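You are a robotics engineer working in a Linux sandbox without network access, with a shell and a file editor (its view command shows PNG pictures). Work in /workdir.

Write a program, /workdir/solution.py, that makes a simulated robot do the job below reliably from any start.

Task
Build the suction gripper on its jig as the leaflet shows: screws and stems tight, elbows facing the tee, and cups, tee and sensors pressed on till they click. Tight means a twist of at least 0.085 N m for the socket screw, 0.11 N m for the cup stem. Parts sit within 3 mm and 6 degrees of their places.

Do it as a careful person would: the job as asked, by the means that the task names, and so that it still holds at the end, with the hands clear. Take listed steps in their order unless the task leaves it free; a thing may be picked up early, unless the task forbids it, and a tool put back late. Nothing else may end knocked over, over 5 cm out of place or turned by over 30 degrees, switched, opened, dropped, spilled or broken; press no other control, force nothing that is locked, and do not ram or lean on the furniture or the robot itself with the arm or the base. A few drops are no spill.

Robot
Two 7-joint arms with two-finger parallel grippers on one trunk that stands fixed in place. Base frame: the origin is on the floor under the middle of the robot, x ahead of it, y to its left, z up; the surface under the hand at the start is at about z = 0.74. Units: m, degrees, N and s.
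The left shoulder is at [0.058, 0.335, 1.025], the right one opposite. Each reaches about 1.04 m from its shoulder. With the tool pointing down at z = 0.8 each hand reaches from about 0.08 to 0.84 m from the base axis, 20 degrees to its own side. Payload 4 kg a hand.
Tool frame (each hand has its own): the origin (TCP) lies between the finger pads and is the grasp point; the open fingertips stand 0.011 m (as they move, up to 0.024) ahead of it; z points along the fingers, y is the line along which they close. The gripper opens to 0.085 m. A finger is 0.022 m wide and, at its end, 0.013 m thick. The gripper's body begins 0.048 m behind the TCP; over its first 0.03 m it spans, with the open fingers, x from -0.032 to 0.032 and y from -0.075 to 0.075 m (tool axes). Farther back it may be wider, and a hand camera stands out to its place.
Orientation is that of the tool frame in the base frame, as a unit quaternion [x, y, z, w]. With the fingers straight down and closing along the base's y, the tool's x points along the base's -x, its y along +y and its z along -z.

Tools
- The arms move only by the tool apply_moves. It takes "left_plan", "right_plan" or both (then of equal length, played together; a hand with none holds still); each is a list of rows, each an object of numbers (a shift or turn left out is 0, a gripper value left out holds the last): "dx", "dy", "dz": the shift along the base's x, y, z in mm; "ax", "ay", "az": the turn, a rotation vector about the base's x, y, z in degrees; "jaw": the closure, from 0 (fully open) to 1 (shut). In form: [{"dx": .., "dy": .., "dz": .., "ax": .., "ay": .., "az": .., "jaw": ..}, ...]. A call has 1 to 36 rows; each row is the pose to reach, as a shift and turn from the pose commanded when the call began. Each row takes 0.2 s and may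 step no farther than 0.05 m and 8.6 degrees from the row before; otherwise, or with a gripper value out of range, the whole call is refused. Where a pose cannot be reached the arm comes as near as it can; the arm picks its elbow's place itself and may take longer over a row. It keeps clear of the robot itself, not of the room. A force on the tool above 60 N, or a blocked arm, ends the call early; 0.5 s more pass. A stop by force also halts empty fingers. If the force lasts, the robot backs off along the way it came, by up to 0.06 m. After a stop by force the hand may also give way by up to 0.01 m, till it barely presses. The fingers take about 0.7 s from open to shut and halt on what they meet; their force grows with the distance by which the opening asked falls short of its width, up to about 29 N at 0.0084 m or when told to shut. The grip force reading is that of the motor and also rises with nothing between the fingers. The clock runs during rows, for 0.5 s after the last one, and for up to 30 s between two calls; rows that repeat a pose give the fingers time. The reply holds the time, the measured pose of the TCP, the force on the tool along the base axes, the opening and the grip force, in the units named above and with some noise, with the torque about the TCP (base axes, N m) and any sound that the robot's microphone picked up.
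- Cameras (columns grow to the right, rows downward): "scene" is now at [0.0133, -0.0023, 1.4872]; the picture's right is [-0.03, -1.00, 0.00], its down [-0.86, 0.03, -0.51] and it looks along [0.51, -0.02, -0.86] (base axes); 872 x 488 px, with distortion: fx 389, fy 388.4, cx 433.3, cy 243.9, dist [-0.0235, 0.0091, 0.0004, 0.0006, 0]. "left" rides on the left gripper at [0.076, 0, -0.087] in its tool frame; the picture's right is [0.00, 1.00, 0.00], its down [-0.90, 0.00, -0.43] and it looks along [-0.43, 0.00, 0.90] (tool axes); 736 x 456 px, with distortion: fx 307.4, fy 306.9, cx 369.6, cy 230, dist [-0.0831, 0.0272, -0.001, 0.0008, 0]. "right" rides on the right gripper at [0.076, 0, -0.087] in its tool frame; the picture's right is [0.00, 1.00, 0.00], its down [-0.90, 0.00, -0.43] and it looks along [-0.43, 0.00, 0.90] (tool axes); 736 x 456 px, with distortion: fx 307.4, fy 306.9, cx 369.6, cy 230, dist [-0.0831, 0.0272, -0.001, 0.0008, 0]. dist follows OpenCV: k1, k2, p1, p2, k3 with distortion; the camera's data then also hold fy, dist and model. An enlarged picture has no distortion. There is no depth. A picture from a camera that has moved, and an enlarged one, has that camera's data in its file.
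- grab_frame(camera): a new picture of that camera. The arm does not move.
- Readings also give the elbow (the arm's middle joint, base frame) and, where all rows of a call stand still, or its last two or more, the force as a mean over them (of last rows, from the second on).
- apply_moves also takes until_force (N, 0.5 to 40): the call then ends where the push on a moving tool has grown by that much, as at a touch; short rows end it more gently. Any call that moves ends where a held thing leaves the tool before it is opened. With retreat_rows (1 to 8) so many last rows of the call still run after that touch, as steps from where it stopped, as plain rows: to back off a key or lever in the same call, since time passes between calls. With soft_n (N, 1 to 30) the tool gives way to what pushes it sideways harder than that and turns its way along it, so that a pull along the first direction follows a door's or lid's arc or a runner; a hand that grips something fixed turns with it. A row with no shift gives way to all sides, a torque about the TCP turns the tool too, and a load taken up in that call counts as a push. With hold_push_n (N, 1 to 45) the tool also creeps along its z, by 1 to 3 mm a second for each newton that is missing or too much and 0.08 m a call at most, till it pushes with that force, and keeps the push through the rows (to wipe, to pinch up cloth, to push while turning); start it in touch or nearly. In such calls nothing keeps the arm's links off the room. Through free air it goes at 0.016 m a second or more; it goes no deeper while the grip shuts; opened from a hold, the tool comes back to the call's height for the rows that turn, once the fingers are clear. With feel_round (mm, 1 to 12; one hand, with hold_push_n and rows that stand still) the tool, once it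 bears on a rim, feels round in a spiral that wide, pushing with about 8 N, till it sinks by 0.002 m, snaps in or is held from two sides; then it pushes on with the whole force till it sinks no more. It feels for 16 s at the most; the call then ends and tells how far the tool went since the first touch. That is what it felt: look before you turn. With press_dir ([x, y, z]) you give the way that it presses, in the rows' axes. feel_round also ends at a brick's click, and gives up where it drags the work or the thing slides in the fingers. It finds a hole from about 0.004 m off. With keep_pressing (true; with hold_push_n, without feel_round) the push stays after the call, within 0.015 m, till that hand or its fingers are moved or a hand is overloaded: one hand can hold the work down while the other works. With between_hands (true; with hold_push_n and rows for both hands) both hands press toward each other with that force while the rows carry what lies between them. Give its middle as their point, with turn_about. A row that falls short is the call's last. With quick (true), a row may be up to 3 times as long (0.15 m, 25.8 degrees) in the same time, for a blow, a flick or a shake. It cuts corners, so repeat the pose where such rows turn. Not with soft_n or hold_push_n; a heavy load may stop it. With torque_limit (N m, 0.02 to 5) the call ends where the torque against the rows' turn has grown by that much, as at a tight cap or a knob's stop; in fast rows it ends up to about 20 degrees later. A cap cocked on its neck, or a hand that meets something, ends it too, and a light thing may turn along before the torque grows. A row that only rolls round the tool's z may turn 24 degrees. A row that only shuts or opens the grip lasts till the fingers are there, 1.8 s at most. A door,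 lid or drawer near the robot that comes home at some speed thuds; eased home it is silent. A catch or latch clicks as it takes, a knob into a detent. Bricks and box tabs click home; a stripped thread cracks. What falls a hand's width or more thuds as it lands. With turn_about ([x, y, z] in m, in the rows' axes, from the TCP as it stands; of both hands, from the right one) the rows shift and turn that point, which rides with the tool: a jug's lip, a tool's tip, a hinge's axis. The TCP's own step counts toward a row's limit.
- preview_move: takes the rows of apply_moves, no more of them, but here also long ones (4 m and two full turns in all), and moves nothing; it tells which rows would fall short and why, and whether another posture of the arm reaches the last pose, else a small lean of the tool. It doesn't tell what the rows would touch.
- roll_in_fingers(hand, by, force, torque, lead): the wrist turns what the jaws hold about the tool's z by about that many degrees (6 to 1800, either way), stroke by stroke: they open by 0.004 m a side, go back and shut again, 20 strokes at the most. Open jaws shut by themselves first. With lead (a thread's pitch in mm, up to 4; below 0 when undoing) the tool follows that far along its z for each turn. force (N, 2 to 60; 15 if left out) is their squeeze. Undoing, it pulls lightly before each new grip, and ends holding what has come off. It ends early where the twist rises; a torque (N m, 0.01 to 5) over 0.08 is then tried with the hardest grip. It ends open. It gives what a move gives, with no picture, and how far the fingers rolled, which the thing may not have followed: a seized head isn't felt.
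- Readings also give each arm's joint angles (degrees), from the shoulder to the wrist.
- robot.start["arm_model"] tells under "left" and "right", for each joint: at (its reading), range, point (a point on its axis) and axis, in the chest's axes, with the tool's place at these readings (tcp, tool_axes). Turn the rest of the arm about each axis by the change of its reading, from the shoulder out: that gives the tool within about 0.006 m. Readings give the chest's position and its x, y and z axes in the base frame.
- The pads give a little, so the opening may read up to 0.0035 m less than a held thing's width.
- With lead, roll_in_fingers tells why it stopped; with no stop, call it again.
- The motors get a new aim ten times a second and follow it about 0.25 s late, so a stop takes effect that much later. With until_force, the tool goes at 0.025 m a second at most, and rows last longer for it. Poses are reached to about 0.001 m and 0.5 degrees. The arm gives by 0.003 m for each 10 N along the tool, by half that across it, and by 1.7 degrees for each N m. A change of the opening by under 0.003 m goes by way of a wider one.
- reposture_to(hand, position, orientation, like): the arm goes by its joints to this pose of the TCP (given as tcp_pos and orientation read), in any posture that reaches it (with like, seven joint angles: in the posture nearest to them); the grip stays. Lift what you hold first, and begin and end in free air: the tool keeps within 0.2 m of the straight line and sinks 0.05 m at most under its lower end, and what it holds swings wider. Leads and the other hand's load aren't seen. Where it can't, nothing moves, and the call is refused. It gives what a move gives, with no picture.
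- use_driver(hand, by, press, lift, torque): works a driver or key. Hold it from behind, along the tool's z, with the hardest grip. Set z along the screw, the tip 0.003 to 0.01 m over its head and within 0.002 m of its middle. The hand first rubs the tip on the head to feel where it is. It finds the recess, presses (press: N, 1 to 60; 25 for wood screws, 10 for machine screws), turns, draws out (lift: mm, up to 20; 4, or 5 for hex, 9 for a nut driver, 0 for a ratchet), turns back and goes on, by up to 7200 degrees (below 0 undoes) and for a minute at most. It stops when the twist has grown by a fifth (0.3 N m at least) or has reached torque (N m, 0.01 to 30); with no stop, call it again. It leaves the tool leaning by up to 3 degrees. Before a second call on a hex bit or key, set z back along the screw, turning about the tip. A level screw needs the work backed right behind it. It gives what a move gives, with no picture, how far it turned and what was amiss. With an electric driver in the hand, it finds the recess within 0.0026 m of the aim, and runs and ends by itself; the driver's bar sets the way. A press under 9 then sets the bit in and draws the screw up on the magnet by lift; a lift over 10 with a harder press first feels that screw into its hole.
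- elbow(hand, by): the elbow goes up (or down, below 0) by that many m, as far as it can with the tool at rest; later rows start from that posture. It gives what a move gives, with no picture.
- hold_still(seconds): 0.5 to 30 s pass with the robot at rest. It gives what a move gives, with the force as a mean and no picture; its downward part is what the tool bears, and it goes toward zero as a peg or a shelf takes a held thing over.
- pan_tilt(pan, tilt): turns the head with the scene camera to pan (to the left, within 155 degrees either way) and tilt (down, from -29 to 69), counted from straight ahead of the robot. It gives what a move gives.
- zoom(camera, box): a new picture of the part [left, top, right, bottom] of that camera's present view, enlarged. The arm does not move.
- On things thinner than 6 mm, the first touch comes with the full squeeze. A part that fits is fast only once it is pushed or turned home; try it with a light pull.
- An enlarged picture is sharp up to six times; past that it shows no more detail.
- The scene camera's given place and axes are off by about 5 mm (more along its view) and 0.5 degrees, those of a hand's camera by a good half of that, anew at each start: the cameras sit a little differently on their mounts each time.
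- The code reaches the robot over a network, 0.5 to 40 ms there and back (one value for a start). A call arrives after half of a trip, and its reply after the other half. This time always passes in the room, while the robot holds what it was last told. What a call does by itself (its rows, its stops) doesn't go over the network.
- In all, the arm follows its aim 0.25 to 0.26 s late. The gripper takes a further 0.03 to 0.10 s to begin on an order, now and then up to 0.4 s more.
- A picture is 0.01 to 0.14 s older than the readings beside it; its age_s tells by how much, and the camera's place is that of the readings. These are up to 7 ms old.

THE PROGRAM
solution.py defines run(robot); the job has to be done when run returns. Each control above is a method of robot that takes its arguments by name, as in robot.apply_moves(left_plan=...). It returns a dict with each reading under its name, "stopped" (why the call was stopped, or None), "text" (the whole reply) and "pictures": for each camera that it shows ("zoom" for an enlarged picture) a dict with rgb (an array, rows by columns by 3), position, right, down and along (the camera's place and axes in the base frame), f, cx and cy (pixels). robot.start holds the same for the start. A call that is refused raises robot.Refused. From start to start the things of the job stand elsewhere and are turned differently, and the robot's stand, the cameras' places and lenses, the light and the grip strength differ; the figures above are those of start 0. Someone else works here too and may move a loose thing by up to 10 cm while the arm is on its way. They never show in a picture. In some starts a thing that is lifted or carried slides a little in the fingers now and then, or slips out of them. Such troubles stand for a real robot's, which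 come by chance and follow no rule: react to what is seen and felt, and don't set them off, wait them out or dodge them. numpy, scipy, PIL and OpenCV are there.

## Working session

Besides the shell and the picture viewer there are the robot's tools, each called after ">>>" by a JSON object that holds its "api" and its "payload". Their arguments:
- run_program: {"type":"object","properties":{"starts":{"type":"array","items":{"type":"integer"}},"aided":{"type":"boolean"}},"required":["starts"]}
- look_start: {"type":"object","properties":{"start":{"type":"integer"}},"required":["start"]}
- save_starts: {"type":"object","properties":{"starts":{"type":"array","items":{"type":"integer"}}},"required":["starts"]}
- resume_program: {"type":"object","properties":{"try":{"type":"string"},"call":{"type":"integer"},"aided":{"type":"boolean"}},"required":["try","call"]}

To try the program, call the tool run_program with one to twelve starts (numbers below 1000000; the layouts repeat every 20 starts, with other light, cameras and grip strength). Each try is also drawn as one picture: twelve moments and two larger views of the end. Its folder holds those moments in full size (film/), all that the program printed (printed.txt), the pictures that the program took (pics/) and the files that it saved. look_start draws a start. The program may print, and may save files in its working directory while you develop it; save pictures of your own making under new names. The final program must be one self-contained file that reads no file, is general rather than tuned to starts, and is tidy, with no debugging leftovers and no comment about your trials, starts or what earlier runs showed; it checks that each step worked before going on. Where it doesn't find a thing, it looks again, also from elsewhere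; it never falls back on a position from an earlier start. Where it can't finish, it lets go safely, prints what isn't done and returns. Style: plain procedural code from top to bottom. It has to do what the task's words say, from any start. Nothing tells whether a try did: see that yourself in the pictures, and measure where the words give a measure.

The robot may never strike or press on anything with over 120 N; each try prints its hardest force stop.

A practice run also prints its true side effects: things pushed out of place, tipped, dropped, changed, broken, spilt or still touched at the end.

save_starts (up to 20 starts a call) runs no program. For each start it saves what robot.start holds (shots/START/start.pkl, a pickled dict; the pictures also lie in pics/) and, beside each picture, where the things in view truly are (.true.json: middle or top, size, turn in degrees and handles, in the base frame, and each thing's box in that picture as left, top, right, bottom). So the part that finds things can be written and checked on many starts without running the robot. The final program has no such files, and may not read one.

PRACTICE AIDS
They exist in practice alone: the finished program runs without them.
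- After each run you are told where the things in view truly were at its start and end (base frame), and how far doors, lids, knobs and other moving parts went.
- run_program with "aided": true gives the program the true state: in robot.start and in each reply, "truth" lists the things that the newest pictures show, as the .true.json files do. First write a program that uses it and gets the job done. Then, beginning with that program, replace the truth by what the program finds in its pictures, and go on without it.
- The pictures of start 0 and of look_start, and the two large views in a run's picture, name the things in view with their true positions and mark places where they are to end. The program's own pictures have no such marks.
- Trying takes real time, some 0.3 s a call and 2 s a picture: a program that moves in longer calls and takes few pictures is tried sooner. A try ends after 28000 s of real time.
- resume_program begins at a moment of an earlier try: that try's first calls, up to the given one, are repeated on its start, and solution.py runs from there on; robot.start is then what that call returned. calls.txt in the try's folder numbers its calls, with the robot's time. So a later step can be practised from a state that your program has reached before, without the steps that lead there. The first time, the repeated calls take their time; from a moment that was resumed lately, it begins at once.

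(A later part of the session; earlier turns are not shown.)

```bash
cd /workdir; cat src/e_survey.py
```

```text
# ---------------------------------------------------------------- finding the things

# How well a part has to fit its pictures, from 0 to 2.
POSSIBLE, LIKELY, SURE = 0.8, 0.98, 1.3


def overview():
    """Enlarged pictures of the whole work area from the head, with both arms out of the way."""
    for hand in HANDS:
        park(hand)
    return [photo("scene", point, 290) for point in STATE["views"]]


def work_area(step):
    ticks = np.meshgrid(np.arange(-175, 350, step), np.arange(-440, 480, step), [0.0])
    return np.array(ticks).reshape(3, -1).T + THINGS["jig"][:3, 3]


def size_of(kind):
    return norm(np.ptp(SHAPES[kind]["corners"], axis=0))


def search_step(kind):
    return dict(bar=6.0, block=4.0).get(kind, 2.5)


def centred(kind, frame):
    """The part's shape about its middle, and the pose of that middle."""
    centre = pose(*middle(SHAPES[kind]))
    return placed(SHAPES[kind], inv(centre)), frame @ centre


def fitted_part(pictures, kind, frame, slack, screen, reach=2.0):
    shape, guess = centred(kind, frame)
    seen, share = fitted(pictures, shape, guess, slack, screen, reach)
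    return seen @ inv(guess) @ frame, share


def pixels_from(marks):
    return cv2.distanceTransform((~marks).astype(np.uint8), cv2.DIST_L2, 3)


def known_marks(picture):
    """The pixels that known things take up: the edges of the big flat ones, and all of the others and of the hands."""
    eye, marks = picture["camera"][:3, 3], np.zeros(picture["rgb"].shape[:2], np.uint8)
    screen, wholes = joined(*BODIES.values()), []
    for name, body in BODIES.items():
        if name in ("jig", "tray", "rest", "block", "bar"):
            pixels = project(picture, outline(body, np.eye(4), eye, screen, 1500)[:, :3])
            marks[tuple(pixels[within(picture, pixels, 0)].astype(int).T[::-1])] = 1
        else:
            wholes.append(body["centre"] + 1.06 * (body["corners"] - body["centre"]))
    for hand, frame in picture["hands"].items():
        pieces = carried(frame, gripper(WIDE)["corners"]).reshape(-1, 8, 3)
        wholes += list(pieces[:8] if hand == picture["source"] else pieces)
    for corners in wholes:
        cv2.fillConvexPoly(marks, cv2.convexHull(project(picture, corners).astype(np.int32)), 1)
    return marks > 0


def unexplained(picture, point, keep=0.0):
    """The picture with only that share of its edge field kept at the things that are known, and a map of the rest."""
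    free = pixels_from(known_marks(picture)) > 2.5 * pixels_per_mm(picture, point)
    return dict(picture, field=edge_field(picture) * np.maximum(free, keep, dtype=np.float32)[..., None], free=free)


def colours_of(kind):
    return set(SHAPES[kind]["skin"][:, 6]) - {PLAIN}


def novelty(picture, kind, point):
    """For each pixel, how much there is round it of the part's colours and of edges that do not all run one way."""
    blur = functools.partial(cv2.GaussianBlur, ksize=(0, 0), sigmaX=pixels_per_mm(picture, point) * size_of(kind) / 4)
    field = picture["field"] * np.clip((norm(picture["field"], axis=2, keepdims=True) - 0.45) / 0.3, 0, 1)
    result = blur(norm(field, axis=2)) - norm(blur(field), axis=2) + 0.2 * (kind == "bar")
    for colour in colours_of(kind):
        share = blur(colour_map(picture, colour) * picture["free"])
        result *= 3 * share if kind == "bar" else 0.3 + np.minimum(10 * share, 1)
    return result


def spots(kind, pictures, points, least, before=None):
    """The places near these points where the pictures show something unknown like that part, the likeliest first."""
    places, centre = free_places(kind, points) + (0, 0, 6), points.mean(0)
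    planes, scores = joined(*BODIES.values())["planes"], np.zeros(len(places))
    for i, picture in enumerate(pictures):
        merit = novelty(unexplained(picture, centre), kind, centre) - (novelty(before[i], kind, centre) if before else 0)
        scores = np.maximum(scores, ndimage.map_coordinates(merit, project(picture, places).T[::-1], order=1))
    found = []
    while scores.max() > least and len(found) < 6:
        best = places[scores.argmax()]
        shown = in_sight(best[None] + (0, 0, 4), pictures[0]["camera"][:3, 3], planes)[0]
        scores[norm(places - best, axis=1) < (15 + size_of(kind) / 2 if shown else 6)] = 0
        found += [best] * int(shown)
    return found


def find_fixture(name, picture, centre, yaws, radius, step):
    guesses = [pose(*centre[:2], TABLE, yaw) for yaw in yaws]
    frame, _ = best_match(picture, SHAPES[name], guesses, grid(radius, step), step)
    frame, share = fitted([picture], SHAPES[name], frame, (2 * step, 2 * step, 0, 0, 0, 4), reach=step)
    put(name, frame)
    return share > 0.3


def measure_fixture(name, hand):
    """Looks at the jig or the tray from close by."""
    frame = THINGS[name]
    travel(hand, downward(*frame[:2, 3] + (15, 0), TRAVEL - 30, 0), WIDE)
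    picture = photo(hand, frame[:3, 3], 300)
    screen = hiding(picture, frame[:3, 3], [name])
    frame, _ = best_match(picture, SHAPES[name], [nudged(frame, turn=(0, 0, a)) for a in (-2, 0, 2)], grid(30, 2), 2, screen)
    frame, share = fitted([picture], SHAPES[name], frame, (3, 3, 0, 0, 0, 2), screen)
    put(name, frame)
    return share > 0.4


def find_loose_part(name, pictures):
    """Looks for a part that stands upright on the mat, or for the bar on its rest, and notes the likeliest one."""
    kind, found = kind_of(name), [(0.14, None)]
    shape, step = SHAPES[kind], search_step(kind)
    guesses = ways_to_rest(kind, (0, 0), np.degrees(2.6 * step / size_of(kind)))
    places = free_places(kind, work_area(step))
    places = places[places[:, 2] == TABLE + 16 * (kind == "bar")]
    outward = [abs(project(picture, places) / picture["rgb"].shape[1::-1] - 0.5).max(1) for picture in pictures]
    for i, picture in enumerate(pictures):
        shifts = places[(np.argmin(outward, axis=0) == i) & (outward[i] < 0.5)]
        centre, screen = shifts.mean(0), hiding(picture, shifts.mean(0), radius=400)
        for colour in sorted(colours_of(kind))[:1]:
            apart = pixels_from(colour_map(picture, colour) > 0.3) / pixels_per_mm(picture, centre)
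            shifts = shifts[ndimage.map_coordinates(apart, project(picture, shifts + (0, 0, 5)).T[::-1], order=0) < 12]
        if len(shifts):
            scores = searched(unexplained(picture, centre), shape, guesses, shifts, step)
            for frame, score in peaks(scores, guesses, shifts, 8 * step, 10):
                shown = in_sight(carried(frame, shape["corners"]), picture["camera"][:3, 3], screen["planes"])
                if score > 0.15 and shown.mean() > 0.4:
                    frame, share = fitted_part([picture], kind, frame, (6, 6, 0, 0, 0, 8), screen, 1.5 * step)
                    found.append((score * share, frame))
    frame = max(found, key=lambda pair: pair[0])[1]
    if frame is not None:
        put(name, frame)
        if name == "bar":
            put("rest", at_height(frame, TABLE))


def survey():
    """Sets up the cameras and finds all things. Tells whether the jig and the tray were found."""
    for hand in HANDS:
        park(hand)
        set_opening(hand, WIDE)
        calibrate(hand)
    MOUNTS["scene"] = np.eye(4)
    wide, near = photo("scene"), photo("scene", (450, 0, TABLE), 620)
    if not find_fixture("jig", near, (450, 0), range(60, 121, 5), 260, 6):
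        return False
    if not find_fixture("tray", near, THINGS["jig"][:2, 3] + (40, 230), range(-44, 45, 4), 150, 6):
        return False
    STATE["views"] = [THINGS["jig"][:3, 3] + (x, y, 0) for x in (-35, 170) for y in (-280, 0, 280)]
    pictures = overview()
    rough = THINGS["jig"][:3, 3] + THINGS["tray"][:3, 3]
    if not (measure_fixture("tray", "left") and measure_fixture("jig", "left")):
        return False

    centre = pose(*(THINGS["jig"][:3, 3] + THINGS["tray"][:3, 3]) / 2)
    known = placed(joined(BODIES["jig"], BODIES["tray"]), inv(centre))
    seen, _ = fitted([near, *pictures], known, pose(*rough / 2), (10, 10, 8, 0.5, 0.5, 0.7), reach=6)
    MOUNTS["scene"] = centre @ inv(seen)
    for picture in (wide, *pictures):
        picture["camera"] = MOUNTS["scene"] @ picture["camera"]

    note_assembly(THINGS["jig"])
    find_fixture("leaflet", wide, THINGS["jig"][:2, 3] + (270, 0), range(-30, 31, 3), 220, 8)
    put("neighbour", pose(*THINGS["jig"][:3, 3]))
    for name, slot in TRAY_SLOTS.items():
        put(name, THINGS["tray"] @ pose(*slot))
    for name in LOOSE:
        find_loose_part(name, pictures)
    STATE["overview"] = [unexplained(picture, point) for picture, point in zip(pictures, STATE["views"])]
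    return True


def matched(picture, kind, frame, radius, turns, screen):
    """Finds the part within that radius and those turns of a pose. Gives its pose, and how well it fits from 0 to 2."""
    shape, guess = centred(kind, frame)
    guesses = [nudged(guess, turn=(0, 0, angle)) for angle in turns]
    seen, score = best_match(picture, shape, guesses, grid(radius, 1), 1, screen)
    seen, share = fitted([picture], shape, seen, (2, 2, 0, 0, 0, 8), screen, 1.5)
    return seen @ inv(guess) @ frame, score + min(share, 2 * score)


def look(hand, name):
    """Measures a part from close by, near where it was thought to be. Tells whether it is there, unless hidden."""
    kind, centre = kind_of(name), BODIES[name]["centre"]
    picture = photo(hand, centre, min(size_of(kind) + 50, 190))
    screen = hiding(picture, centre, [name])
    if in_sight(BODIES[name]["corners"], picture["camera"][:3, 3], screen["planes"]).mean() < 0.25:
        return True
    span = 0 if kind in ROUND and lean(THINGS[name]) < 10 else 30 if kind == "stem" else 12
    turns = np.linspace(-span, span, 1 + 2 * int(span * size_of(kind) / 250))
    frame, fit = matched(picture, kind, THINGS[name], 14, turns, screen)
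    if fit > 0.75:
        put(name, frame)
    return fit > 0.75


def viewpoints(point):
    """Pairs of a hand and a pose from which its camera sees the place, from one side after another."""
    hand = "left" if point[1] > THINGS["jig"][1, 3] - 60 else "right"
    for yaw in (0, 90, 180, 45, 135, -90, -135):
        goal = downward(*point[:2], TRAVEL - 25, yaw * SIDE[hand]) @ pose(x=55)
        eye = carried(goal, MOUNTS[hand][:3, 3])
        if (posture(hand, goal) is not None and clearance(gripper(WIDE), goal) > 10
                and in_sight(np.array([point]), eye, others(point, 150)["planes"])[0]):
            yield hand, goal


def agreement(pictures, kind, frame, share, screen):
    """How well the pictures bear out the part at this pose, from 0 to 2."""
    corners = carried(frame, SHAPES[kind]["corners"])
    weights = [(in_sight(corners, picture["camera"][:3, 3], screen["planes"])
                & within(picture, project(picture, corners))).mean() + 0.01 for picture in pictures]
    scores = [best_match(picture, SHAPES[kind], [frame], grid(1.5, 0.75), 1, screen)[1] for picture in pictures]
    score = np.average(scores, weights=weights)
    return (score + min(share, 2 * score)) * min(max(weights) / 0.6, 1)


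def likely_poses(kind, pictures, shifts, attitudes, turn, each):
    """The rough poses that fit the pictures best, so many for each attitude at the most."""
    step, found = search_step(kind) * 0.8, []
    for attitude in attitudes:
        guesses = ways_to_rest(kind, attitude, min(np.degrees(turn * step / size_of(kind)), 20))
        scores = sum(searched(picture, SHAPES[kind], guesses, shifts, step) for picture in pictures)
        found += peaks(scores, guesses, shifts, 3 * step, each)
    return [frame for frame, _ in sorted(found, key=lambda pair: -pair[1])[:8]]


def recognised(kind, pictures, point, radius, movable):
    """The part's likeliest pose near the point, flat or else propped against something, and how well it fits."""
    step, screen, part = search_step(kind) * 0.8, others(point, 150, movable), PARTS[kind]
    shifts, found = free_places(kind, point + grid(radius, step)), [(0.0, None)]
    pictures = [unexplained(picture, point, 0.35) for picture in pictures]
    for attitudes, turn, each, handicap in (([(0, 0), *part.fallen], 2.6, 3, 0), (part.propped, 4, 2, 0.1)):
        if len(shifts) == 0 or max(fit for fit, _ in found) > SURE:
            break
        for guess in likely_poses(kind, pictures, shifts, attitudes, turn, each):
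            level = fitted_part(pictures, kind, guess, (4, 4, 0, 0, 0, 8), screen, 1.5 * step)
            free = fitted_part(pictures, kind, guess, (4, 4, 3, 10, 10, 10), screen, 2 * step)
            for (frame, share), less in ((level, handicap), (free, 0.1)):
                without = ["rest", *movable] + ["tray"] * int(lean(frame) < 20)
                overlap = max(-2 - clearance(SHAPES[kind], frame, without), 0)
                found.append((agreement(pictures, kind, frame, share, screen) - less - 0.06 * overlap, frame))
    return max(found, key=lambda pair: pair[0])


def examine(name, point, again=True):
    """Looks at a place from two sides. Gives how well the part fits there, and its pose.

    A doubtful fit away from the middle of the pictures gets a look of its own.
    """
    kind, pictures = kind_of(name), []
    radius = 18 + size_of(kind) / 5
    for hand, goal in itertools.islice(viewpoints(point), 2):
        travel(hand, goal, WIDE)
        pictures.append(photo(hand, point, size_of(kind) + 2 * radius + 10))
    movable = [other for other in LOOSE if other not in BUILT and size_of(kind) > 75]
    fit, frame = recognised(kind, pictures, point, radius, movable) if pictures else (0.0, None)
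    centre = point if frame is None else carried(frame, middle(SHAPES[kind]))
    if again and 0.5 < fit < SURE and norm((centre - point)[:2]) > radius / 2:
        return max((fit, frame), examine(name, centre, False), key=lambda pair: pair[0])
    return fit, frame


def spots_from_hand(kind, point, sides, least):
    for hand, goal in itertools.islice(viewpoints(np.array([*point[:2], TABLE + 150])), *sides):
        travel(hand, goal, WIDE)
        point = np.array([*point[:2], TABLE + 20])
        yield from spots(kind, [photo(hand, point, 300)], point + grid(150, 3), least)


def rounds_of_leads(kind, last):
    """Places at which a part that has gone may be, in rounds: near where it was last, from the head, and all over."""
    yield spots_from_hand(kind, last, [1], 0.05)
    pictures = overview()
    yield spots(kind, pictures, work_area(3), 0.02, STATE["overview"])
    yield spots_from_hand(kind, THINGS["jig"][:3, 3], [3], 0.04)
    yield spots(kind, pictures, work_area(3), 0.02)
    yield spots_from_hand(kind, last, [1, 4], 0.015)
    for point in sorted(work_area(200) + (90, 60, 0), key=lambda point: norm(point - last)):
        yield spots_from_hand(kind, point, [1], 0.04)


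def search(name, failures):
    """Looks for a part that is not where it was, and notes its pose. Tells whether it was found.

    Each failure to grip it at a place makes that place less likely. A loose part that was thought to be
    in the same place must have been pushed off, and is forgotten.
    """
    kind, visited, best = kind_of(name), [], (0.0, None)
    for count, leads in enumerate(rounds_of_leads(kind, LAST_SEEN.get(name, THINGS["jig"][:3, 3]))):
        for point in leads:
            if all(norm(point - other) > 12 for other in visited):
                visited.append(point)
                fit, frame = examine(name, point)
                doubt = 0.08 * sum(norm((place - point)[:2]) < 25 for place in failures)
                best = max(best, (fit - min(doubt, 0.3), frame), key=lambda pair: pair[0])
            if best[0] > LIKELY:
                break
        if best[0] > (LIKELY if count < 4 else POSSIBLE):
            put(name, best[1])
            for other in [other for other in LOOSE if other in THINGS and other not in (name, *BUILT)]:
                if distance(SHAPES[kind], THINGS[name], BODIES[other]) < -2.5:
                    forget(other)
            return True
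    return False
```

```bash
cd /workdir; cat src/f_grips.py src/z_run.py
```

```text
# ---------------------------------------------------------------- choosing a grip

# use: what is to be done with the part once it is lifted; spare: how much wider the fingers are on their way to it.
Grip = collections.namedtuple("Grip", "use hand pose width spare")
AMPLE = 4.5
TILTS = range(-60, 61, 15)


def room(shape, frame, without=()):
    """How much room the shape has at this pose, leaving aside a surface just under it."""
    if clearance(shape, frame, without, 1.0) < 0.3:
        return 0.0
    return clearance(shape, nudged(frame, (0, 0, 4)), without, AMPLE)


def roomiest(options, measure):
    """From pairs of a cost and an option: the cheapest option with ample room, or else the roomiest, or None."""
    best, most = None, 0.5
    for _, option in sorted(options, key=lambda pair: pair[0]):
        space = measure(option)
        if space > most + 0.3:
            best, most = option, space
        if most > AMPLE - 0.4:
            break
    return best


def wrist_cost(hand, angles, threading):
    """Favours the middle of the wrist's range, or for starting a thread the end from which it has a long turn."""
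    return 0.3 * abs(SIDE[hand] * angles[6] - (-120 if threading else 20))


def placing(hand, name, held, width):
    """The best way for the part to sit in this hand at its seat, as its turn about its own axis; None without one."""
    kind, options = kind_of(name), []
    seat = seat_of(name, THREADS[kind].length if kind in THREADS else 0)
    for turn in range(0, 360, PARTS[kind].period):
        goal = seat @ pose(yaw=turn) @ inv(held)
        angles = posture(hand, goal, 20)
        if angles is not None:
            crosswise = 0 if kind in THREADS else 40 * abs(goal[:3, 1] @ seat[:3, 0])
            options.append((wrist_cost(hand, angles, kind in THREADS) + crosswise, turn))
    return roomiest(options, lambda turn: room(gripper(round(width) + 8), seat @ pose(yaw=turn) @ inv(held), [name]))


def hold_at(name, ends, slant=0.25):
    """For fingertips at this pose: the tool's pose and the part's width between the pads; None if they get no hold.

    The part may be wider at the rims of the pads than within them by slant at the most.
    """
    x, y, z = carried(inv(ends), BODIES[name]["edges"][:, :3]).T
    touched, firm = y[(abs(x) < 11) & (z < 0)], y[(abs(x) < 9.5) & (z < -1.2)]
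    if len(firm) and np.ptp(touched) - np.ptp(firm) < slant and 5 < np.ptp(touched) < 68:
        return ends @ pose(0, (touched.max() + touched.min()) / 2, -tip(np.ptp(touched))), np.ptp(touched)
    return None


def holds_from_top(name):
    """The holds with which the part can be built in, each with its cost."""
    part = PARTS[kind_of(name)]
    for closing in range(0, 360, part.closings):
        for aside in (0,) if kind_of(name) in THREADS else (0, -5, 5):
            ends = THINGS[name] @ pose(z=part.grip, yaw=closing, pitch=180) @ pose(x=aside)
            yield 15 * abs(aside), hold_at(name, ends)


def reaches(name, point, directions, tilts=(0,), asides=(0,), shortfalls=(0,)):
    """Poses of the fingertips round a point of the part, as deep as its support allows or less, each with its cost."""
    floor = BODIES[name]["corners"][:, 2].min() + 0.5
    for across in directions:
        ahead = unit(across * across[2] - (0, 0, 1))
        level = np.vstack([np.c_[np.cross(across, ahead), across, ahead, point], (0, 0, 0, 1)])
        for tilt, aside, short in itertools.product(tilts, asides, shortfalls):
            ends = level @ pose(pitch=tilt) @ pose(x=aside)
            bite = min((ends[2, 3] - 11 * abs(ends[2, 0]) - 18 * abs(ends[2, 1]) - floor) / -ends[2, 2], 7.0) - short
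            if bite > -1:
                yield 0.4 * abs(tilt) + 3 * min(abs(aside), 12) + 100 * abs(across[2]) - 4 * bite, ends @ pose(z=bite)


def closing_directions(name):
    """The directions across or along the part that are nearly level, each also made quite level."""
    own = [*around(12 if kind_of(name) in ROUND else 4, 1, 0), (0, 0, 1), (0, 0, -1)] @ THINGS[name][:3, :3].T
    found = []
    for direction in (*unit(own[abs(own[:, 2]) < 0.8] * (1, 1, 0)), *own[abs(own[:, 2]) < 0.45]):
        if all(angle_between(direction, other) > 9 for other in found):
            found.append(direction)
    return found


def holds_for_hand_over(name):
    """Holds across the foot of a lying pin, which leave its top free for the other hand."""
    point = carried(THINGS[name], (0, 0, PARTS[kind_of(name)].grip - 15))
    across = unit(np.cross(THINGS[name][:3, 2], (0, 0, 1)))
    return [(cost, hold_at(name, ends)) for cost, ends in reaches(name, point, (across, -across))]


LAYING = np.array([pose(pitch=180 + pitch) @ pose(roll=roll) for pitch in range(-50, 51, 5) for roll in (0, -25, 25)])


def laying(kind, held, width):
    """How to lean the tool so that a pin is put down flat, or another part upright; and a cost for what is wanting."""
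    ups = LAYING[:, 2, :3].T
    wanting = abs(np.degrees(np.arccos(np.clip(held[:3, 2] @ ups, -1, 1))) - 90 * (kind in PINS))
    fall = (carried(held, SHAPES[kind]["corners"]) @ ups).min(0) - (gripper(round(width))["corners"] @ ups).min(0)
    costs = 2 * np.maximum(wanting, 15) + 0.1 * wanting + 5 * np.maximum(fall, 0) + 10 * (1 + ups[2]) + 30 * abs(ups[1])
    return LAYING[costs.argmin()], costs.min()


def holds_to_set_down(name):
    """Square holds on the part however it lies, the cheaper the better it can be put down with them."""
    kind = kind_of(name)
    asides = (0, -45, 45, -85, 85) if kind == "bar" else (0, -4, 4, -8, 8)
    for cost, ends in reaches(name, BODIES[name]["centre"], closing_directions(name), TILTS, asides, (0, 2, 4)):
        hold = hold_at(name, ends)
        if hold:
            endwise = 50 * abs(ends[:3, 1] @ THINGS[name][:3, 2])
            yield cost + endwise + laying(kind, inv(hold[0]) @ THINGS[name], hold[1])[1], hold


def rough_holds(name):
    """Holds from any side for a part in a corner, which will turn between the pads as they shut."""
    centre, axis = BODIES[name]["centre"], THINGS[name][:3, 2]
    for along in (0, -0.22, 0.22):
        point = centre + along * size_of(kind_of(name)) * axis
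        for cost, ends in reaches(name, point, around(24, 1, 0), TILTS, (0, -8, 8)):
            if carried(inv(ends), point)[2] < -1.2:
                yield cost + 80 * abs(along) + 80 * abs(ends[:3, 1] @ axis), hold_at(name, ends, 4)


def room_for(name, grip):
    """How much room the hand has for this grip, on its way there and, if it builds the part in, at the seat."""
    hand_open, space = gripper(round(grip.width + grip.spare)), AMPLE
    way = [grip.pose @ pose(z=-back) for back in (0, 35, 70)]
    for frame in (*way, nudged(way[-1], (0, 0, 50))):
        space = min(space, room(hand_open, frame, [name]))
        if not space:
            return 0.0
    if grip.use == "build in" and placing(grip.hand, name, inv(grip.pose) @ THINGS[name], grip.width) is None:
        return 0.0
    if posture(grip.hand, way[-1]) is None or posture(grip.hand, aloft(grip.hand, way[-1])) is None:
        return 0.0
    return min(space, room(gripper(round(grip.width)), grip.pose, [name]))


def failed_twice(frame, tried):
    return sum(norm((grip.pose - frame)[:3, 3]) < 25 and norm(turn_between(grip.pose, frame)) < 20 for grip in tried) > 1


def choose_grip(name, tried):
    """The best grip on the part as it lies, or None. Grips like two of those tried before are left out."""
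    kind, tilt = kind_of(name), lean(THINGS[name])
    uses = [("build in", holds_from_top)] * int(tilt < 40)
    uses += [("hand over", holds_for_hand_over)] * int(kind in PINS and abs(tilt - 90) < 13)
    for use, holds in (*uses, ("set down", holds_to_set_down), ("set down", rough_holds)):
        options = []
        for (cost, hold), hand in itertools.product(holds(name), HANDS):
            angles = posture(hand, hold[0], 15) if hold and not failed_twice(hold[0], tried) else None
            if angles is not None:
                cost += wrist_cost(hand, angles, use == "build in" and kind in THREADS)
                cost += 0.5 * max(SIDE[hand] * (THINGS["jig"][1, 3] - 40 - hold[0][1, 3]), 0)
                options += [(cost + extra, Grip(use, hand, *hold, spare)) for spare, extra in ((14, 0), (7, 60))]
        grip = roomiest(options, lambda grip: room_for(name, grip))
        if grip:
            return grip
    return None


# ---------------------------------------------------------------- the last touches

def pinch(place, width):
    """Shuts the fingers lightly across a thing, which swings it into line. The place is that of the fingertips."""
    goals = [(hand, place @ pose(yaw=yaw, pitch=180) @ pose(z=-tip(width))) for hand in HANDS for yaw in (0, 180)]
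    for hand, goal in sorted(goals, key=lambda pair: -SIDE[pair[0]] * place[1, 3]):
        if posture(hand, goal) is not None and travel(hand, goal @ pose(z=-60), width + 18):
            glide(hand, goal, step=5, until_force=6)
            if arrived(hand, goal):
                set_opening(hand, width - 3)
            withdraw(hand, width + 18, 60)
            return


def askew(name):
    """By how much a part is turned from its place, or for the bar from the jig; None if it is not seen there."""
    for hand, goal in itertools.islice(viewpoints(seat_of(name, 45)[:3, 3]), 4):
        travel(hand, goal, WIDE)
        frame = seen_on_assembly(view_of(hand, name), name)
        if is_home(name, frame):
            wanted = THINGS["jig"] if name == "bar" else seat_of(name)
            return wrapped(heading(frame[:3, 0]) - heading(wanted[:3, 0]), PARTS[kind_of(name)].period)
    return None


def line_up(name, allowed):
    """Turns the bar square to the jig, which leaves it some play, or an elbow to face the tee."""
    turn = askew(name)
    for _ in range(4):
        if turn is None or abs(turn) < allowed:
            break
        if name == "bar":
            pinch(THINGS["jig"] @ pose(84, 0, PARTS["bar"].seat + 2), 44)
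        else:
            pinch(seat_of(name) @ pose(26, 0, 4), 12)
        turn = askew(name)
    if turn is None or abs(turn) > 1.7 * allowed:
        FLAWS.append(f"{name} could not be shown to be in line")


def build():
    if survey() and all(build_in(name) for name in STEPS):
        for name, allowed in (("elbow 1", 3), ("elbow 2", 3), ("bar", 0.7)):
            line_up(name, allowed)


def run(robot):
    STATE["robot"] = robot
    act("hold_still", seconds=0.5)
    for hand in HANDS:
        note_aim(hand)
    try:
        build()
    except robot.Refused as refusal:
        FLAWS.append(f"a move was refused ({refusal})")
    if LOAD and holding():
        set_down()
    for hand in HANDS:
        park(hand)
    undone = FLAWS + [f"{name} is not built in" for name in STEPS if name not in BUILT]
    print("Not done: " + "; ".join(undone) if undone else "The gripper is built.")
```

```bash
cd /workdir; cat src/g_handling.py
```

```text
# ---------------------------------------------------------------- picking up and carrying

# The part in the fingers: its name, the hand, its pose in the tool's frame and its width between the pads.
LOAD = {}


def holding():
    hand = LOAD["hand"]
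    return opening(hand) > max(LOAD["width"] - 4, 2.5) and reading(hand, "gripper_force") > 8


def load_pose():
    return tool(LOAD["hand"]) @ LOAD["pose"]


def load_shape():
    return joined(gripper(round(LOAD["width"])), placed(SHAPES[kind_of(LOAD["name"])], LOAD["pose"]))


def load_screen(picture):
    """What hides the scene from the camera of the hand that holds the part."""
    return placed(joined(fingers(picture["opening"]), placed(SHAPES[kind_of(LOAD["name"])], LOAD["pose"])), picture["tool"])


def close_on(hand, width, less=4):
    """Shuts the fingers, and tells whether they met something of that width, or by so much less."""
    return max(width - less, 2.5) < set_opening(hand, 0) < width + 3


def withdraw(hand, width, back=None):
    """Opens the fingers and draws the tool back along its own axis."""
    set_opening(hand, min(width, WIDE))
    glide(hand, AIMS[hand][0] @ pose(z=-(back or (70 if lean(tool(hand)) < 170 else 35))))


def pick(name, grip):
    """Looks at the part and grips it. Tells whether it is between the fingers."""
    hand, before = grip.hand, THINGS[name]
    far, near = grip.pose @ pose(z=-70), grip.pose @ pose(z=-35)
    if not travel(hand, far, grip.width + grip.spare):
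        return False
    glide(hand, near)
    if not look(hand, name):
        forget(name)
        glide(hand, far)
        return False
    goal = THINGS[name] @ inv(before) @ grip.pose
    if norm(goal[:3, 3] - grip.pose[:3, 3]) > 6 or norm(turn_between(grip.pose, goal)) > 10:
        glide(hand, far)
        return False
    glide(hand, goal @ pose(z=-30))
    goal = goal if grip.use == "build in" else nudged(goal, (0, 0, -0.5))
    glide(hand, goal, step=5, until_force=6)
    if not (arrived(hand, goal) and close_on(hand, grip.width, 70 if grip.use == "set down" else 4)):
        forget(name)
        withdraw(hand, grip.width + grip.spare)
        return False
    held = inv(goal) @ THINGS[name]
    held = nudged(held, ((inv(tool(hand)) @ THINGS[name])[:3, 3] - held[:3, 3]) * (1, 0, 1))
    LOAD.update(name=name, hand=hand, pose=held, prior=held, width=min(grip.width, opening(hand) + 2.5))
    forget(name)
    return True


def way_out(hand):
    """A shift that takes the gripped part off its support and out from under whatever stands over it."""
    start, shape, hop = AIMS[hand][0], load_shape(), np.array([0, 0, 4])
    plain = (0, 0, 14) if lean(start) > 170 else 60 * unit(np.array([0, 0, 0.2]) - start[:3, 2])
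    least = clearance(shape, nudged(start, hop), enough=1) - 1
    for way in (np.array(plain), *(way for length in (15, 30, 50, 80) for way in around(12, length, 4))):
        shifts = (*spaced(hop, way, 6), *spaced(way, way + (0, 0, 140), 6))
        if all(clearance(shape, nudged(start, shift), enough=1) > least for shift in shifts):
            return hop, way
    return hop, plain


def lift(hand, shifts):
    start = AIMS[hand][0]
    glide(hand, *(nudged(start, shift) for shift in shifts), step=4, until_force=15)


def clear_height(shape, frame):
    """The lowest height, from the pose's own upward, at which the shape passes over all things."""
    z = frame[2, 3] + max(TABLE + 24 - carried(frame, shape["corners"])[:, 2].min(), 0)
    while z < TRAVEL + 40:
        space = clearance(shape, at_height(frame, z), enough=8)
        if space >= 8:
            break
        z += max(8 - space, 5)
    return z


def carry(goal):
    """Takes the held part to a pose of the tool, over the things on the way. Tells whether it got there."""
    hand, shape = LOAD["hand"], load_shape()
    for _ in range(3):
        angles = posture(hand, goal)
        if angles is None or not holding():
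            return False
        start = AIMS[hand][0]
        spin = SIDE[hand] * (reading(hand, "joint angles") - angles)[[4, 6]].sum()
        way = [start] + route(start, goal, 20, spin)
        heights = [clear_height(shape, at_height(frame, min(start[2, 3], goal[2, 3]))) for frame in way]
        heights = ndimage.maximum_filter1d(heights, 3, mode="nearest")
        heights = [max(heights - 25 * abs(np.arange(len(way)) - i)) for i in range(len(way))]
        way = [at_height(frame, z) for frame, z in zip(way, heights)]
        way[-1] = at_height(goal, max(heights[-1], goal[2, 3]))
        follow(hand, route(start, way[0], 20) + way[:-1] + route(way[-2], way[-1]) + route(way[-1], goal, 20))
        if arrived(hand, goal):
            return holding()
    return False


def contact():
    """Where the pads touch the held part, in the tool's frame, and how long that contact is along the fingers."""
    points = carried(LOAD["prior"], SHAPES[kind_of(LOAD["name"])]["edges"][:, :3])
    points = points[points[:, 2] < tip(LOAD["width"])]
    depths = points[abs(points[:, 1]) > abs(points[:, 1]).max() - 0.3, 2]
    return pose(z=depths.mean()), np.ptp(depths)


def measure_load(picture):
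    """Finds from its hand's picture how the part sits in the fingers, where it may have tipped, slid or swung."""
    pads, length = contact()
    to_load, least = inv(pads) @ LOAD["prior"], 0.0
    shape = placed(SHAPES[kind_of(LOAD["name"])], to_load)
    view, screen = dict(picture, camera=MOUNTS[LOAD["hand"]]), fingers(picture["opening"])
    shifts = np.array([(x, 0, z) for x in np.arange(-3.2, 3.3, 0.8) for z in np.arange(-4.8, 16, 0.8)])
    unlikely = 0.01 * shifts[:, 0] ** 2 + np.minimum(0.02 * shifts[:, 2] ** 2, 0.1)
    tips, tipping = ((-4, 0, 4), 7) if length < 2 else ([0], 1)
    for swings in ([0], range(-30, 31, 3)):
        guesses = [nudged(pads, turn=(a, b, 0)) for a in tips for b in swings]
        guess, _ = best_of(searched(view, shape, guesses, shifts, 0.8, screen) - unlikely[:, None], guesses, shifts)
        prior = guess if least or abs(guess[2, 3] - pads[2, 3]) > 2.5 else pads
        seen, share = fitted([view], shape, guess, (1.4, 0.25, 0.45, tipping, 1.2, 3), screen, 1.5, prior)
        if share >= least:
            LOAD.update(pose=seen @ to_load, prior=prior @ to_load)
        if share > 0.55:
            return
        least = share + 0.2


def room_to_set_down(goal):
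    """How much room the hand has to put its part down at this pose, and to come back for it from any side."""
    if posture(LOAD["hand"], goal, 20) is None or posture(LOAD["hand"], goal @ pose(z=-70)) is None:
        return 0.0
    shape, frame = SHAPES[kind_of(LOAD["name"])], goal @ LOAD["pose"]
    space = apart_from_things(shape, frame, (), 9 * AMPLE) / 9
    return space > 1 and min(space, room(load_shape(), goal), room(load_shape(), goal @ pose(z=-70)))


def set_down():
    """Puts the held part on a free place of the mat, upright if it can, or flat if it is a pin."""
    name, hand, corners, options = LOAD["name"], LOAD["hand"], load_shape()["corners"], []
    leaning, _ = laying(kind_of(name), LOAD["pose"], LOAD["width"])
    for x, y, turn in itertools.product(range(-45, 191, 39), range(-300, 301, 50), range(-135, 181, 45)):
        goal = pose(yaw=tool_yaw(tool(hand)) + turn) @ leaning
        centre = carried(goal @ LOAD["pose"], middle(SHAPES[kind_of(name)]))
        goal = nudged(goal, (*THINGS["jig"][:2, 3] + (x, y) - centre[:2], TABLE + 1 - carried(goal, corners)[:, 2].min()))
        options.append((norm(goal[:3, 3] - tool(hand)[:3, 3]) + abs(turn), goal))
    for _ in range(2):
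        goal = roomiest(options, room_to_set_down)
        if goal is None or carry(nudged(goal, (0, 0, 10))) or not holding():
            break
        options = [option for option in options if norm((option[1] - goal)[:3, 3]) > 80]
    if holding():
        glide(hand, nudged(AIMS[hand][0], (0, 0, TABLE - 1 - carried(tool(hand), corners)[:, 2].min())),
              step=1.5, until_force=3)
    LAST_SEEN[name] = carried(load_pose(), middle(SHAPES[kind_of(name)]))
    withdraw(hand, LOAD["width"] + 16)


def pushes(name):
    """Strokes of the shut fingers that push the part into the open: first and last pose, each pair with its cost."""
    centre, corners = BODIES[name]["centre"], BODIES[name]["corners"]
    planes, sky = others(centre, 250, [name])["planes"], np.vstack([around(16, 150, z) for z in (40, 90, 200, 500)])
    for way in around(12, 1, 0):
        end = centre + 35 * way
        if not in_sight(end[None], centre, planes)[0]:
            continue
        openness = in_sight(end + sky, end, planes).mean()
        for yaw, pitch, roll in itertools.product(range(0, 360, 30), (0, -15, 15, -35, 35, -55, 55), (0, -25, 25)):
            frame = pose(yaw=yaw, pitch=180 + pitch) @ pose(roll=roll)
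            ends = carried(frame, rectangle(11, -14, 14, tip(0)))
            ends = ends[ends[:, 2] < ends[:, 2].min() + 3]
            frame = nudged(frame, (*(centre - ends.mean(0))[:2], corners[:, 2].min() + 1.5 - ends[:, 2].min()))
            touch = nudged(frame, -way * (max((centre - corners) @ way) + max((ends - ends.mean(0)) @ way)))
            yield 0.3 * abs(pitch) + 0.5 * abs(roll) - 200 * openness, (nudged(touch, -8 * way), nudged(touch, 30 * way))


def room_to_push(name, hand, first, last):
    far = first @ pose(z=-70)
    way = [(first, []), (last, [name]), *((frame, []) for frame in (first @ pose(z=-35), far, nudged(far, (0, 0, 50))))]
    way += [(frame, [name]) for frame in (*route(first, last, 14), last @ pose(z=-35), last @ pose(z=-70))]
    if all(room(gripper(0), *station) > 1.5 for station in way):
        return AMPLE * all(posture(hand, frame, 12) is not None for frame in (first, last, far, aloft(hand, far)))
    return 0.0


def push_out(name):
    """Pushes a part that offers no grip out of its corner, and forgets its place."""
    options = [(cost - 0.1 * SIDE[hand] * stroke[0][1, 3], (hand, *stroke))
               for cost, stroke in pushes(name) for hand in HANDS]
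    best = roomiest(options, lambda option: room_to_push(name, *option))
    forget(name)
    if best and travel(best[0], best[1] @ pose(z=-70), 0):
        hand, first, last = best
        glide(hand, first, step=5, until_force=6)
        if arrived(hand, first):
            glide(hand, last, step=3, until_force=8)
        glide(hand, AIMS[hand][0] @ pose(z=-70))


def top_width(name):
    edges = SHAPES[kind_of(name)]["edges"]
    return np.ptp(edges[edges[:, 2] > PARTS[kind_of(name)].grip, 1])


def room_to_meet(give, take):
    giver, hand_open = LOAD["hand"], gripper(30)
    take = give @ LOAD["pose"] @ take
    if posture(giver, give, 15) is None or posture(OTHER[giver], take, 15) is None:
        return 0.0
    return min(clearance(load_shape(), give), clearance(hand_open, take), clearance(hand_open, take @ pose(z=-60))) - 7.5


def meeting(name):
    """Poses at which the pin can pass to the other hand: the giver's, and the taker's in the pin's frame."""
    part, options = PARTS[kind_of(name)], []
    gripped = 0 if name == "tee" else heading(LOAD["pose"][1, :3])
    for x, y, z in itertools.product((40, 100, -10), (-190, -240, -140), range(90, 200, 20)):
        pin = pose(*THINGS["jig"][:3, 3] + (x, y, z), roll=45 * SIDE[LOAD["hand"]])
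        give = min((pin @ pose(yaw=spin) @ inv(LOAD["pose"]) for spin in range(0, 360, 5)), key=lambda frame: frame[2, 2])
        for closing in range(0, 360, max(part.closings, 90)):
            take = pose(z=part.grip, yaw=gripped + closing, pitch=180) @ pose(z=-tip(top_width(name)))
            options.append((z + 0.1 * abs(x - 40) + 0.1 * abs(y + 190), (give, take)))
    return roomiest(options, lambda poses: room_to_meet(*poses))


def hand_over():
    """Passes a pin that is held across its foot to the other hand, which takes it by its top."""
    name, giver, taker = LOAD["name"], LOAD["hand"], OTHER[LOAD["hand"]]
    plan, width = meeting(name), top_width(name)
    if not plan or not carry(plan[0]):
        return False
    goal = load_pose() @ plan[1]
    if not swing(taker, aloft(taker, goal @ pose(z=-120))):
        return False
    glide(taker, goal @ pose(z=-120), goal @ pose(z=-35), width=width + 14)
    if holding():
        glide(taker, goal, step=4, until_force=6)
    if not (holding() and arrived(taker, goal) and close_on(taker, width)):
        withdraw(taker, width + 14, 120)
        park(taker)
        return False
    withdraw(giver, LOAD["width"] + 12, 120)
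    park(giver)
    LOAD.update(hand=taker, pose=inv(plan[1]), prior=inv(plan[1]), width=width)
    return True
```

```bash
cd /workdir; cat src/h_building.py
```

```text
# ---------------------------------------------------------------- building in

def landmarks(point):
    """The assembly as a shape with only those edges near the point that have no play: no fittings, no hexagons."""
    edges = np.vstack([BODIES[name]["edges"] for name in BUILT if kind_of(name) in ("block", "dowel", "bar", "stem")])
    x, y, z = (edges[:, :3] - (*point[:2], TABLE + PARTS["stem"].seat)).T
    return dict(joined(*(BODIES[name] for name in BUILT)), skin=NOTHING["skin"],
                edges=edges[(np.hypot(x, y) < 75) & (abs(z - 14.5) > 6.5)])


def sight_assembly(picture, name, screen):
    """Finds in a hand's picture what the part goes on. Notes the assembly's pose, and tells whether it was seen."""
    base, on_jig = STATE["assembly"], name in ("block", "bar")
    shape = BODIES["jig"] if on_jig else landmarks(seat_of(name)[:3, 3])
    screen = joined(screen, *(BODIES[other] for other in (BUILT if on_jig else ["jig"])))
    shape, turns = placed(shape, inv(base)), [0] if on_jig else np.arange(-4.5, 4.6, 0.5)
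    guesses = [nudged(base, turn=(0, 0, angle)) for angle in turns]
    guess, _ = best_match(picture, shape, guesses, grid(3, 0.75), 1, screen)
    seen, share = fitted([picture], shape, guess, (1.6, 1.6, 0.5, 0.1, 0.1, 3), screen, 1.5, base)
    if share < 0.35:
        guess, _ = best_match(picture, shape, guesses, grid(30, 1.5), 1.5, screen)
        seen, share = fitted([picture], shape, guess, (1.6, 1.6, 0.5, 0.1, 0.1, 3), screen, 2)
        share -= 0.2
    if share > 0.35 and on_jig:
        put("jig", seen @ inv(base) @ THINGS["jig"])
        note_assembly(seen @ pose(yaw=-turn_between(base, seen)[2]))
    elif share > 0.35:
        note_assembly(seen)
    return share > 0.35


def view_of(hand, name):
    """A picture of the part's place on the assembly."""
    part = PARTS[kind_of(name)]
    return photo(hand, seat_of(name, part.entry - part.seat)[:3, 3], 210 if name in ("block", "bar") else 130)


def push_down(depth, force):
    hand = LOAD["hand"]
    glide(hand, nudged(AIMS[hand][0], (0, 0, -depth)), step=1.2, until_force=force)


def is_fast(hand):
    """Tries the held part with a light pull."""
    start = AIMS[hand][0]
    for _ in range(7):
        play(hand, [row((0, 0, 0.9))] * 3)
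        if reading(hand, "mean force")[2] < -1.8:
            glide(hand, start)
            return True
    return False


def press_till_click(hand):
    most = 0.7 * float(reading(hand, "gripper_force"))
    for force in np.linspace(8, most, 5):
        if STATE["clicked"] or not holding():
            break
        play(hand, [row()] * 5, hold_push_n=force)
    return STATE["clicked"] or (holding() and is_fast(hand))


def about(hand, point):
    return ((point - AIMS[hand][0][:3, 3]) / 1000).tolist()


def start_thread(hand):
    """Gives the held part its first turn under a light push, and tells whether the thread has caught."""
    start = AIMS[hand][0]
    angle = np.clip((160 - SIDE[hand] * reading(hand, "joint angles")[6]) / 0.9, 60, 295)
    play(hand, [row(turn=(0, 0, -angle * part)) for part in np.linspace(0, 1, 37)[1:]],
         hold_push_n=4, turn_about=about(hand, load_pose()[:3, 3]))
    if holding() and is_fast(hand):
        return True
    follow(hand, route(AIMS[hand][0], nudged(start, (0, 0, 14)), spin=-turn_between(start, AIMS[hand][0])[2] % 360))
    return False


def tool_over(name, turn, height):
    """The tool's pose with the held part that high over its entry.

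    The end of the bar dips when a sensor is pressed into it, so a sensor leans outward by as much.
    """
    part = PARTS[kind_of(name)]
    dip = 2.5 * np.sign(STEPS[name][0]) * (kind_of(name) == "sensor")
    return seat_of(name, part.entry - part.seat + height) @ pose(pitch=dip) @ pose(yaw=turn) @ inv(LOAD["pose"])


def insert():
    """Brings the held part to its seat and puts it in: home, clicked, or with its thread caught."""
    name, hand = LOAD["name"], LOAD["hand"]
    kind = kind_of(name)
    part = PARTS[kind]
    depth = part.entry - part.seat
    turn = placing(hand, name, LOAD["pose"], LOAD["width"])
    if turn is None or not carry(tool_over(name, turn, 9)):
        return False
    STATE["clicked"], presses = False, 0
    for attempt in range(7):
        if not holding() or presses == 2:
            return False
        picture = view_of(hand, name)
        measure_load(picture)
        if lean(LOAD["pose"]) < 150 or not sight_assembly(picture, name, load_screen(picture)):
            return False
        entry = seat_of(name, depth)
        glide(hand, tool_over(name, turn, 3))
        push_down(depth + 5, 4 if kind == "cup" else 5)
        sunk = entry[2, 3] - load_pose()[2, 3]
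        if sunk < -1.5:
            for key in ("pose", "prior"):
                LOAD[key] = nudged(LOAD[key], (0, 0, -sunk))
        elif sunk < part.inside and attempt >= 2 and holding():
            play(hand, [row()] * 3, hold_push_n=6 if kind == "cup" else 9, feel_round=3)
        elif 3 < sunk < depth - 1.5 and kind not in THREADS and holding():
            push_down(depth + 2 - sunk, 8)
        if STATE["clicked"] or not holding():
            return STATE["clicked"]
        if entry[2, 3] - load_pose()[2, 3] >= part.inside:
            if kind not in FASTENED or (start_thread(hand) if kind in THREADS else press_till_click(hand)):
                return True
            presses += kind in CLICKING
        start = AIMS[hand][0]
        glide(hand, nudged(start, (0, 0, entry[2, 3] + 9 - load_pose()[2, 3])), step=4)
        glide(hand, tool_over(name, turn, 9))
    return False


def rolling(angle):
    """Rows that roll a tool that points down, counter-clockwise as seen from above."""
    count = int(abs(angle) / 24) + 1
    return [row(turn=(0, 0, angle * part)) for part in np.arange(1, count + 1) / count]


def run_down(hand, name):
    """Turns a part down its thread in long strokes, with a grip so light that it slips at the end.

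    At a screw the fingertips keep just over the dowels, and so lose its head shortly before it is home.
    """
    kind, width = kind_of(name), top_width(name)
    height = TABLE + (94.2 if kind == "screw" else PARTS[kind].entry + PARTS[kind].grip - 3)
    set_opening(hand, width + 8)
    glide(hand, downward(*seat_of(name)[:2, 3], height + tip(width), tool_yaw(tool(hand))))
    for _ in range(THREADS[kind].strokes):
        back = rolling(np.clip(SIDE[hand] * reading(hand, "joint angles")[6] + 150, 10, 320))
        play(hand, back + [dict(back[-1], jaw=jaw(width - 6))])
        stroke = rolling(-300)
        if opening(hand) < width - 3 or play(hand, stroke + [dict(stroke[-1], jaw=jaw(width + 8))])["stopped"]:
            break
    set_opening(hand, width + 8)
    glide(hand, nudged(AIMS[hand][0], (0, 0, 4)))
    play(hand, rolling(SIDE[hand] * reading(hand, "joint angles")[6]))


def twist(hand, axis):
    """The twist in N m with which the gripped part resists being tightened."""
    lever = np.array(about(hand, axis))
    return (reading(hand, "ft_torque") - np.cross(lever, reading(hand, "wrist_force")))[2]


def surely_over(twists, least):
    """Tells whether the last few noisy readings show a twist over the least one."""
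    return any(np.mean(twists[-count:]) > least + 0.065 / np.sqrt(count) for count in range(1, len(twists) + 1))


def tighten(hand, name):
    """Tightens a screw by its head or a stem by its hexagon, and tells whether the twist was reached.

    The screw is held off the middle of the pads and turned in short strokes, as the dowels stand beside it.
    """
    kind, seat = kind_of(name), seat_of(name)
    width, spare, height, aside, sweep, pace = (9, 7, 14.8, 7, 52, 5) if kind == "screw" else (18, 10, 14.5, 0, 100, 3)
    facing = wrapped(heading(seat[:3, 0]) - tool_yaw(tool(hand)), 180) + tool_yaw(tool(hand))
    level = downward(*seat[:2, 3], seat[2, 3] + height + tip(width), facing)
    level = level @ pose(x=aside * np.sign(level[:3, 0] @ (seat[:3, 3] - STATE["assembly"][:3, 3])))
    centre = pose(*seat[:3, 3])
    set_opening(hand, width + spare)
    glide(hand, at_height(centre @ pose(yaw=sweep / 2) @ inv(centre) @ level, tool(hand)[2, 3]))
    for stroke in range(40):
        left = sweep - 7 * (stroke % 3)
        glide(hand, centre @ pose(yaw=left - sweep / 2) @ inv(centre) @ level, step=6)
        if not close_on(hand, width):
            break
        reply = play(hand, [row(turn=(0, 0, -angle)) for angle in np.linspace(0, left, left // pace + 1)[1:]],
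                     turn_about=about(hand, seat[:3, 3]), torque_limit=THREADS[kind].tight)
        twists = []
        while reply["stopped"] and turn_between(level, tool(hand))[2] > -sweep / 2 and len(twists) < 50:
            play(hand, [row(turn=(0, 0, -2.5))], turn_about=about(hand, seat[:3, 3]))
            twists.append(twist(hand, seat[:3, 3]))
            if surely_over(twists, THREADS[kind].tight + 0.012):
                return True
        set_opening(hand, width + spare)
    return False


def seen_on_assembly(picture, name):
    """The part's pose at or over its seat, as a hand's picture shows it; None if it does not."""
    kind = kind_of(name)
    own = placed(fingers(picture["opening"]), picture["tool"])
    if not sight_assembly(picture, name, joined(own, placed(SHAPES[kind], seat_of(name)))):
        return None
    seat = seat_of(name)
    screen = hiding(picture, seat[:3, 3], [name])
    lifts = np.outer(np.arange(-1, PARTS[kind].entry - PARTS[kind].seat + 2), (0, 0, 1))
    span = 0 if kind in ROUND else 30 if kind in ("stem", "elbow") else 6
    turns = np.linspace(-span, span, 1 + 2 * int(span * size_of(kind) / 200))
    frame, score = best_match(picture, SHAPES[kind], [nudged(seat, turn=(0, 0, a)) for a in turns], lifts, 1, screen)
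    leeway = 2 if name in ("block", "bar") else 0.4
    frame, share = fitted([picture], SHAPES[kind], frame, (leeway, leeway, 1, 0.5, 0.5, 4), screen, 1.5 + leeway)
    return frame if score + min(share, 2 * score) > 0.68 else None


def is_home(name, frame):
    return frame is not None and frame[2, 3] < seat_of(name)[2, 3] + 2.5


def inspect(hand, name, views):
    """The part's pose at or over its seat, or None. Looks from so many other sides too till it is seen home."""
    frame = seen_on_assembly(view_of(hand, name), name)
    top = seat_of(name, SHAPES[kind_of(name)]["corners"][:, 2].max() + 2)[:3, 3]
    for hand, goal in itertools.islice(viewpoints(top), views):
        if is_home(name, frame):
            break
        travel(hand, goal, WIDE)
        seen = seen_on_assembly(view_of(hand, name), name)
        frame = frame if seen is None else seen
    return frame


def let_go():
    withdraw(LOAD["hand"], 28 if kind_of(LOAD["name"]) == "stem" else LOAD["width"] + 9)


def screw_home(hand, name):
    """Turns in a part whose thread has caught, and tells whether it stays in its seat."""
    run_down(hand, name)
    for _ in range(2):
        if tighten(hand, name):
            return True
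        let_go()
        if seen_on_assembly(view_of(hand, name), name) is None:
            return False
    FLAWS.append(f"{name} could not be shown to be tight")
    return True


def fetch_and_insert(name, grip):
    """Does with a gripped part what the grip was chosen for. Tells whether it went into its seat."""
    in_seat = grip.use == "build in" and norm((load_pose() - seat_of(name))[:2, 3]) < 3
    if in_seat and kind_of(name) in FASTENED and is_fast(grip.hand):
        return True
    lift(grip.hand, [(0, 0, 14)] if in_seat else way_out(grip.hand))
    return (grip.use == "build in" or (grip.use == "hand over" and hand_over())) and insert()


def bring_home(name, grip):
    """Goes on with a gripped part till it has left the fingers. Tells whether it then sits in its place."""
    kind, done = kind_of(name), fetch_and_insert(name, grip)
    hand = LOAD["hand"]
    LAST_SEEN[name] = np.array([*load_pose()[:2, 3], TABLE + 20])
    if not done and holding():
        set_down()
        return False
    if not done and norm((load_pose() - seat_of(name))[:2, 3]) > 25:
        return False
    done = done and (kind not in THREADS or screw_home(hand, name))
    let_go()
    if done and kind in FASTENED:
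        return True
    frame = inspect(hand, name, 3 if done else 1)
    if frame is not None:
        put(name, frame)
    return kind not in FASTENED and is_home(name, frame)


def build_in(name):
    """Fetches a part from wherever it is and builds it in. Tells whether it sits in its place."""
    tried, failures = [], []
    for _ in range(24):
        if name not in THINGS and not (search(name, failures) or search(name, [])):
            return False
        grip = choose_grip(name, tried)
        if grip is None:
            push_out(name)
            tried.clear()
            continue
        tried.append(grip)
        if not pick(name, grip):
            failures.append(LAST_SEEN[name])
        elif bring_home(name, grip):
            BUILT.append(name)
            note_assembly(THINGS[name] if name in ("block", "bar") else STATE["assembly"])
            return True
    return False
```

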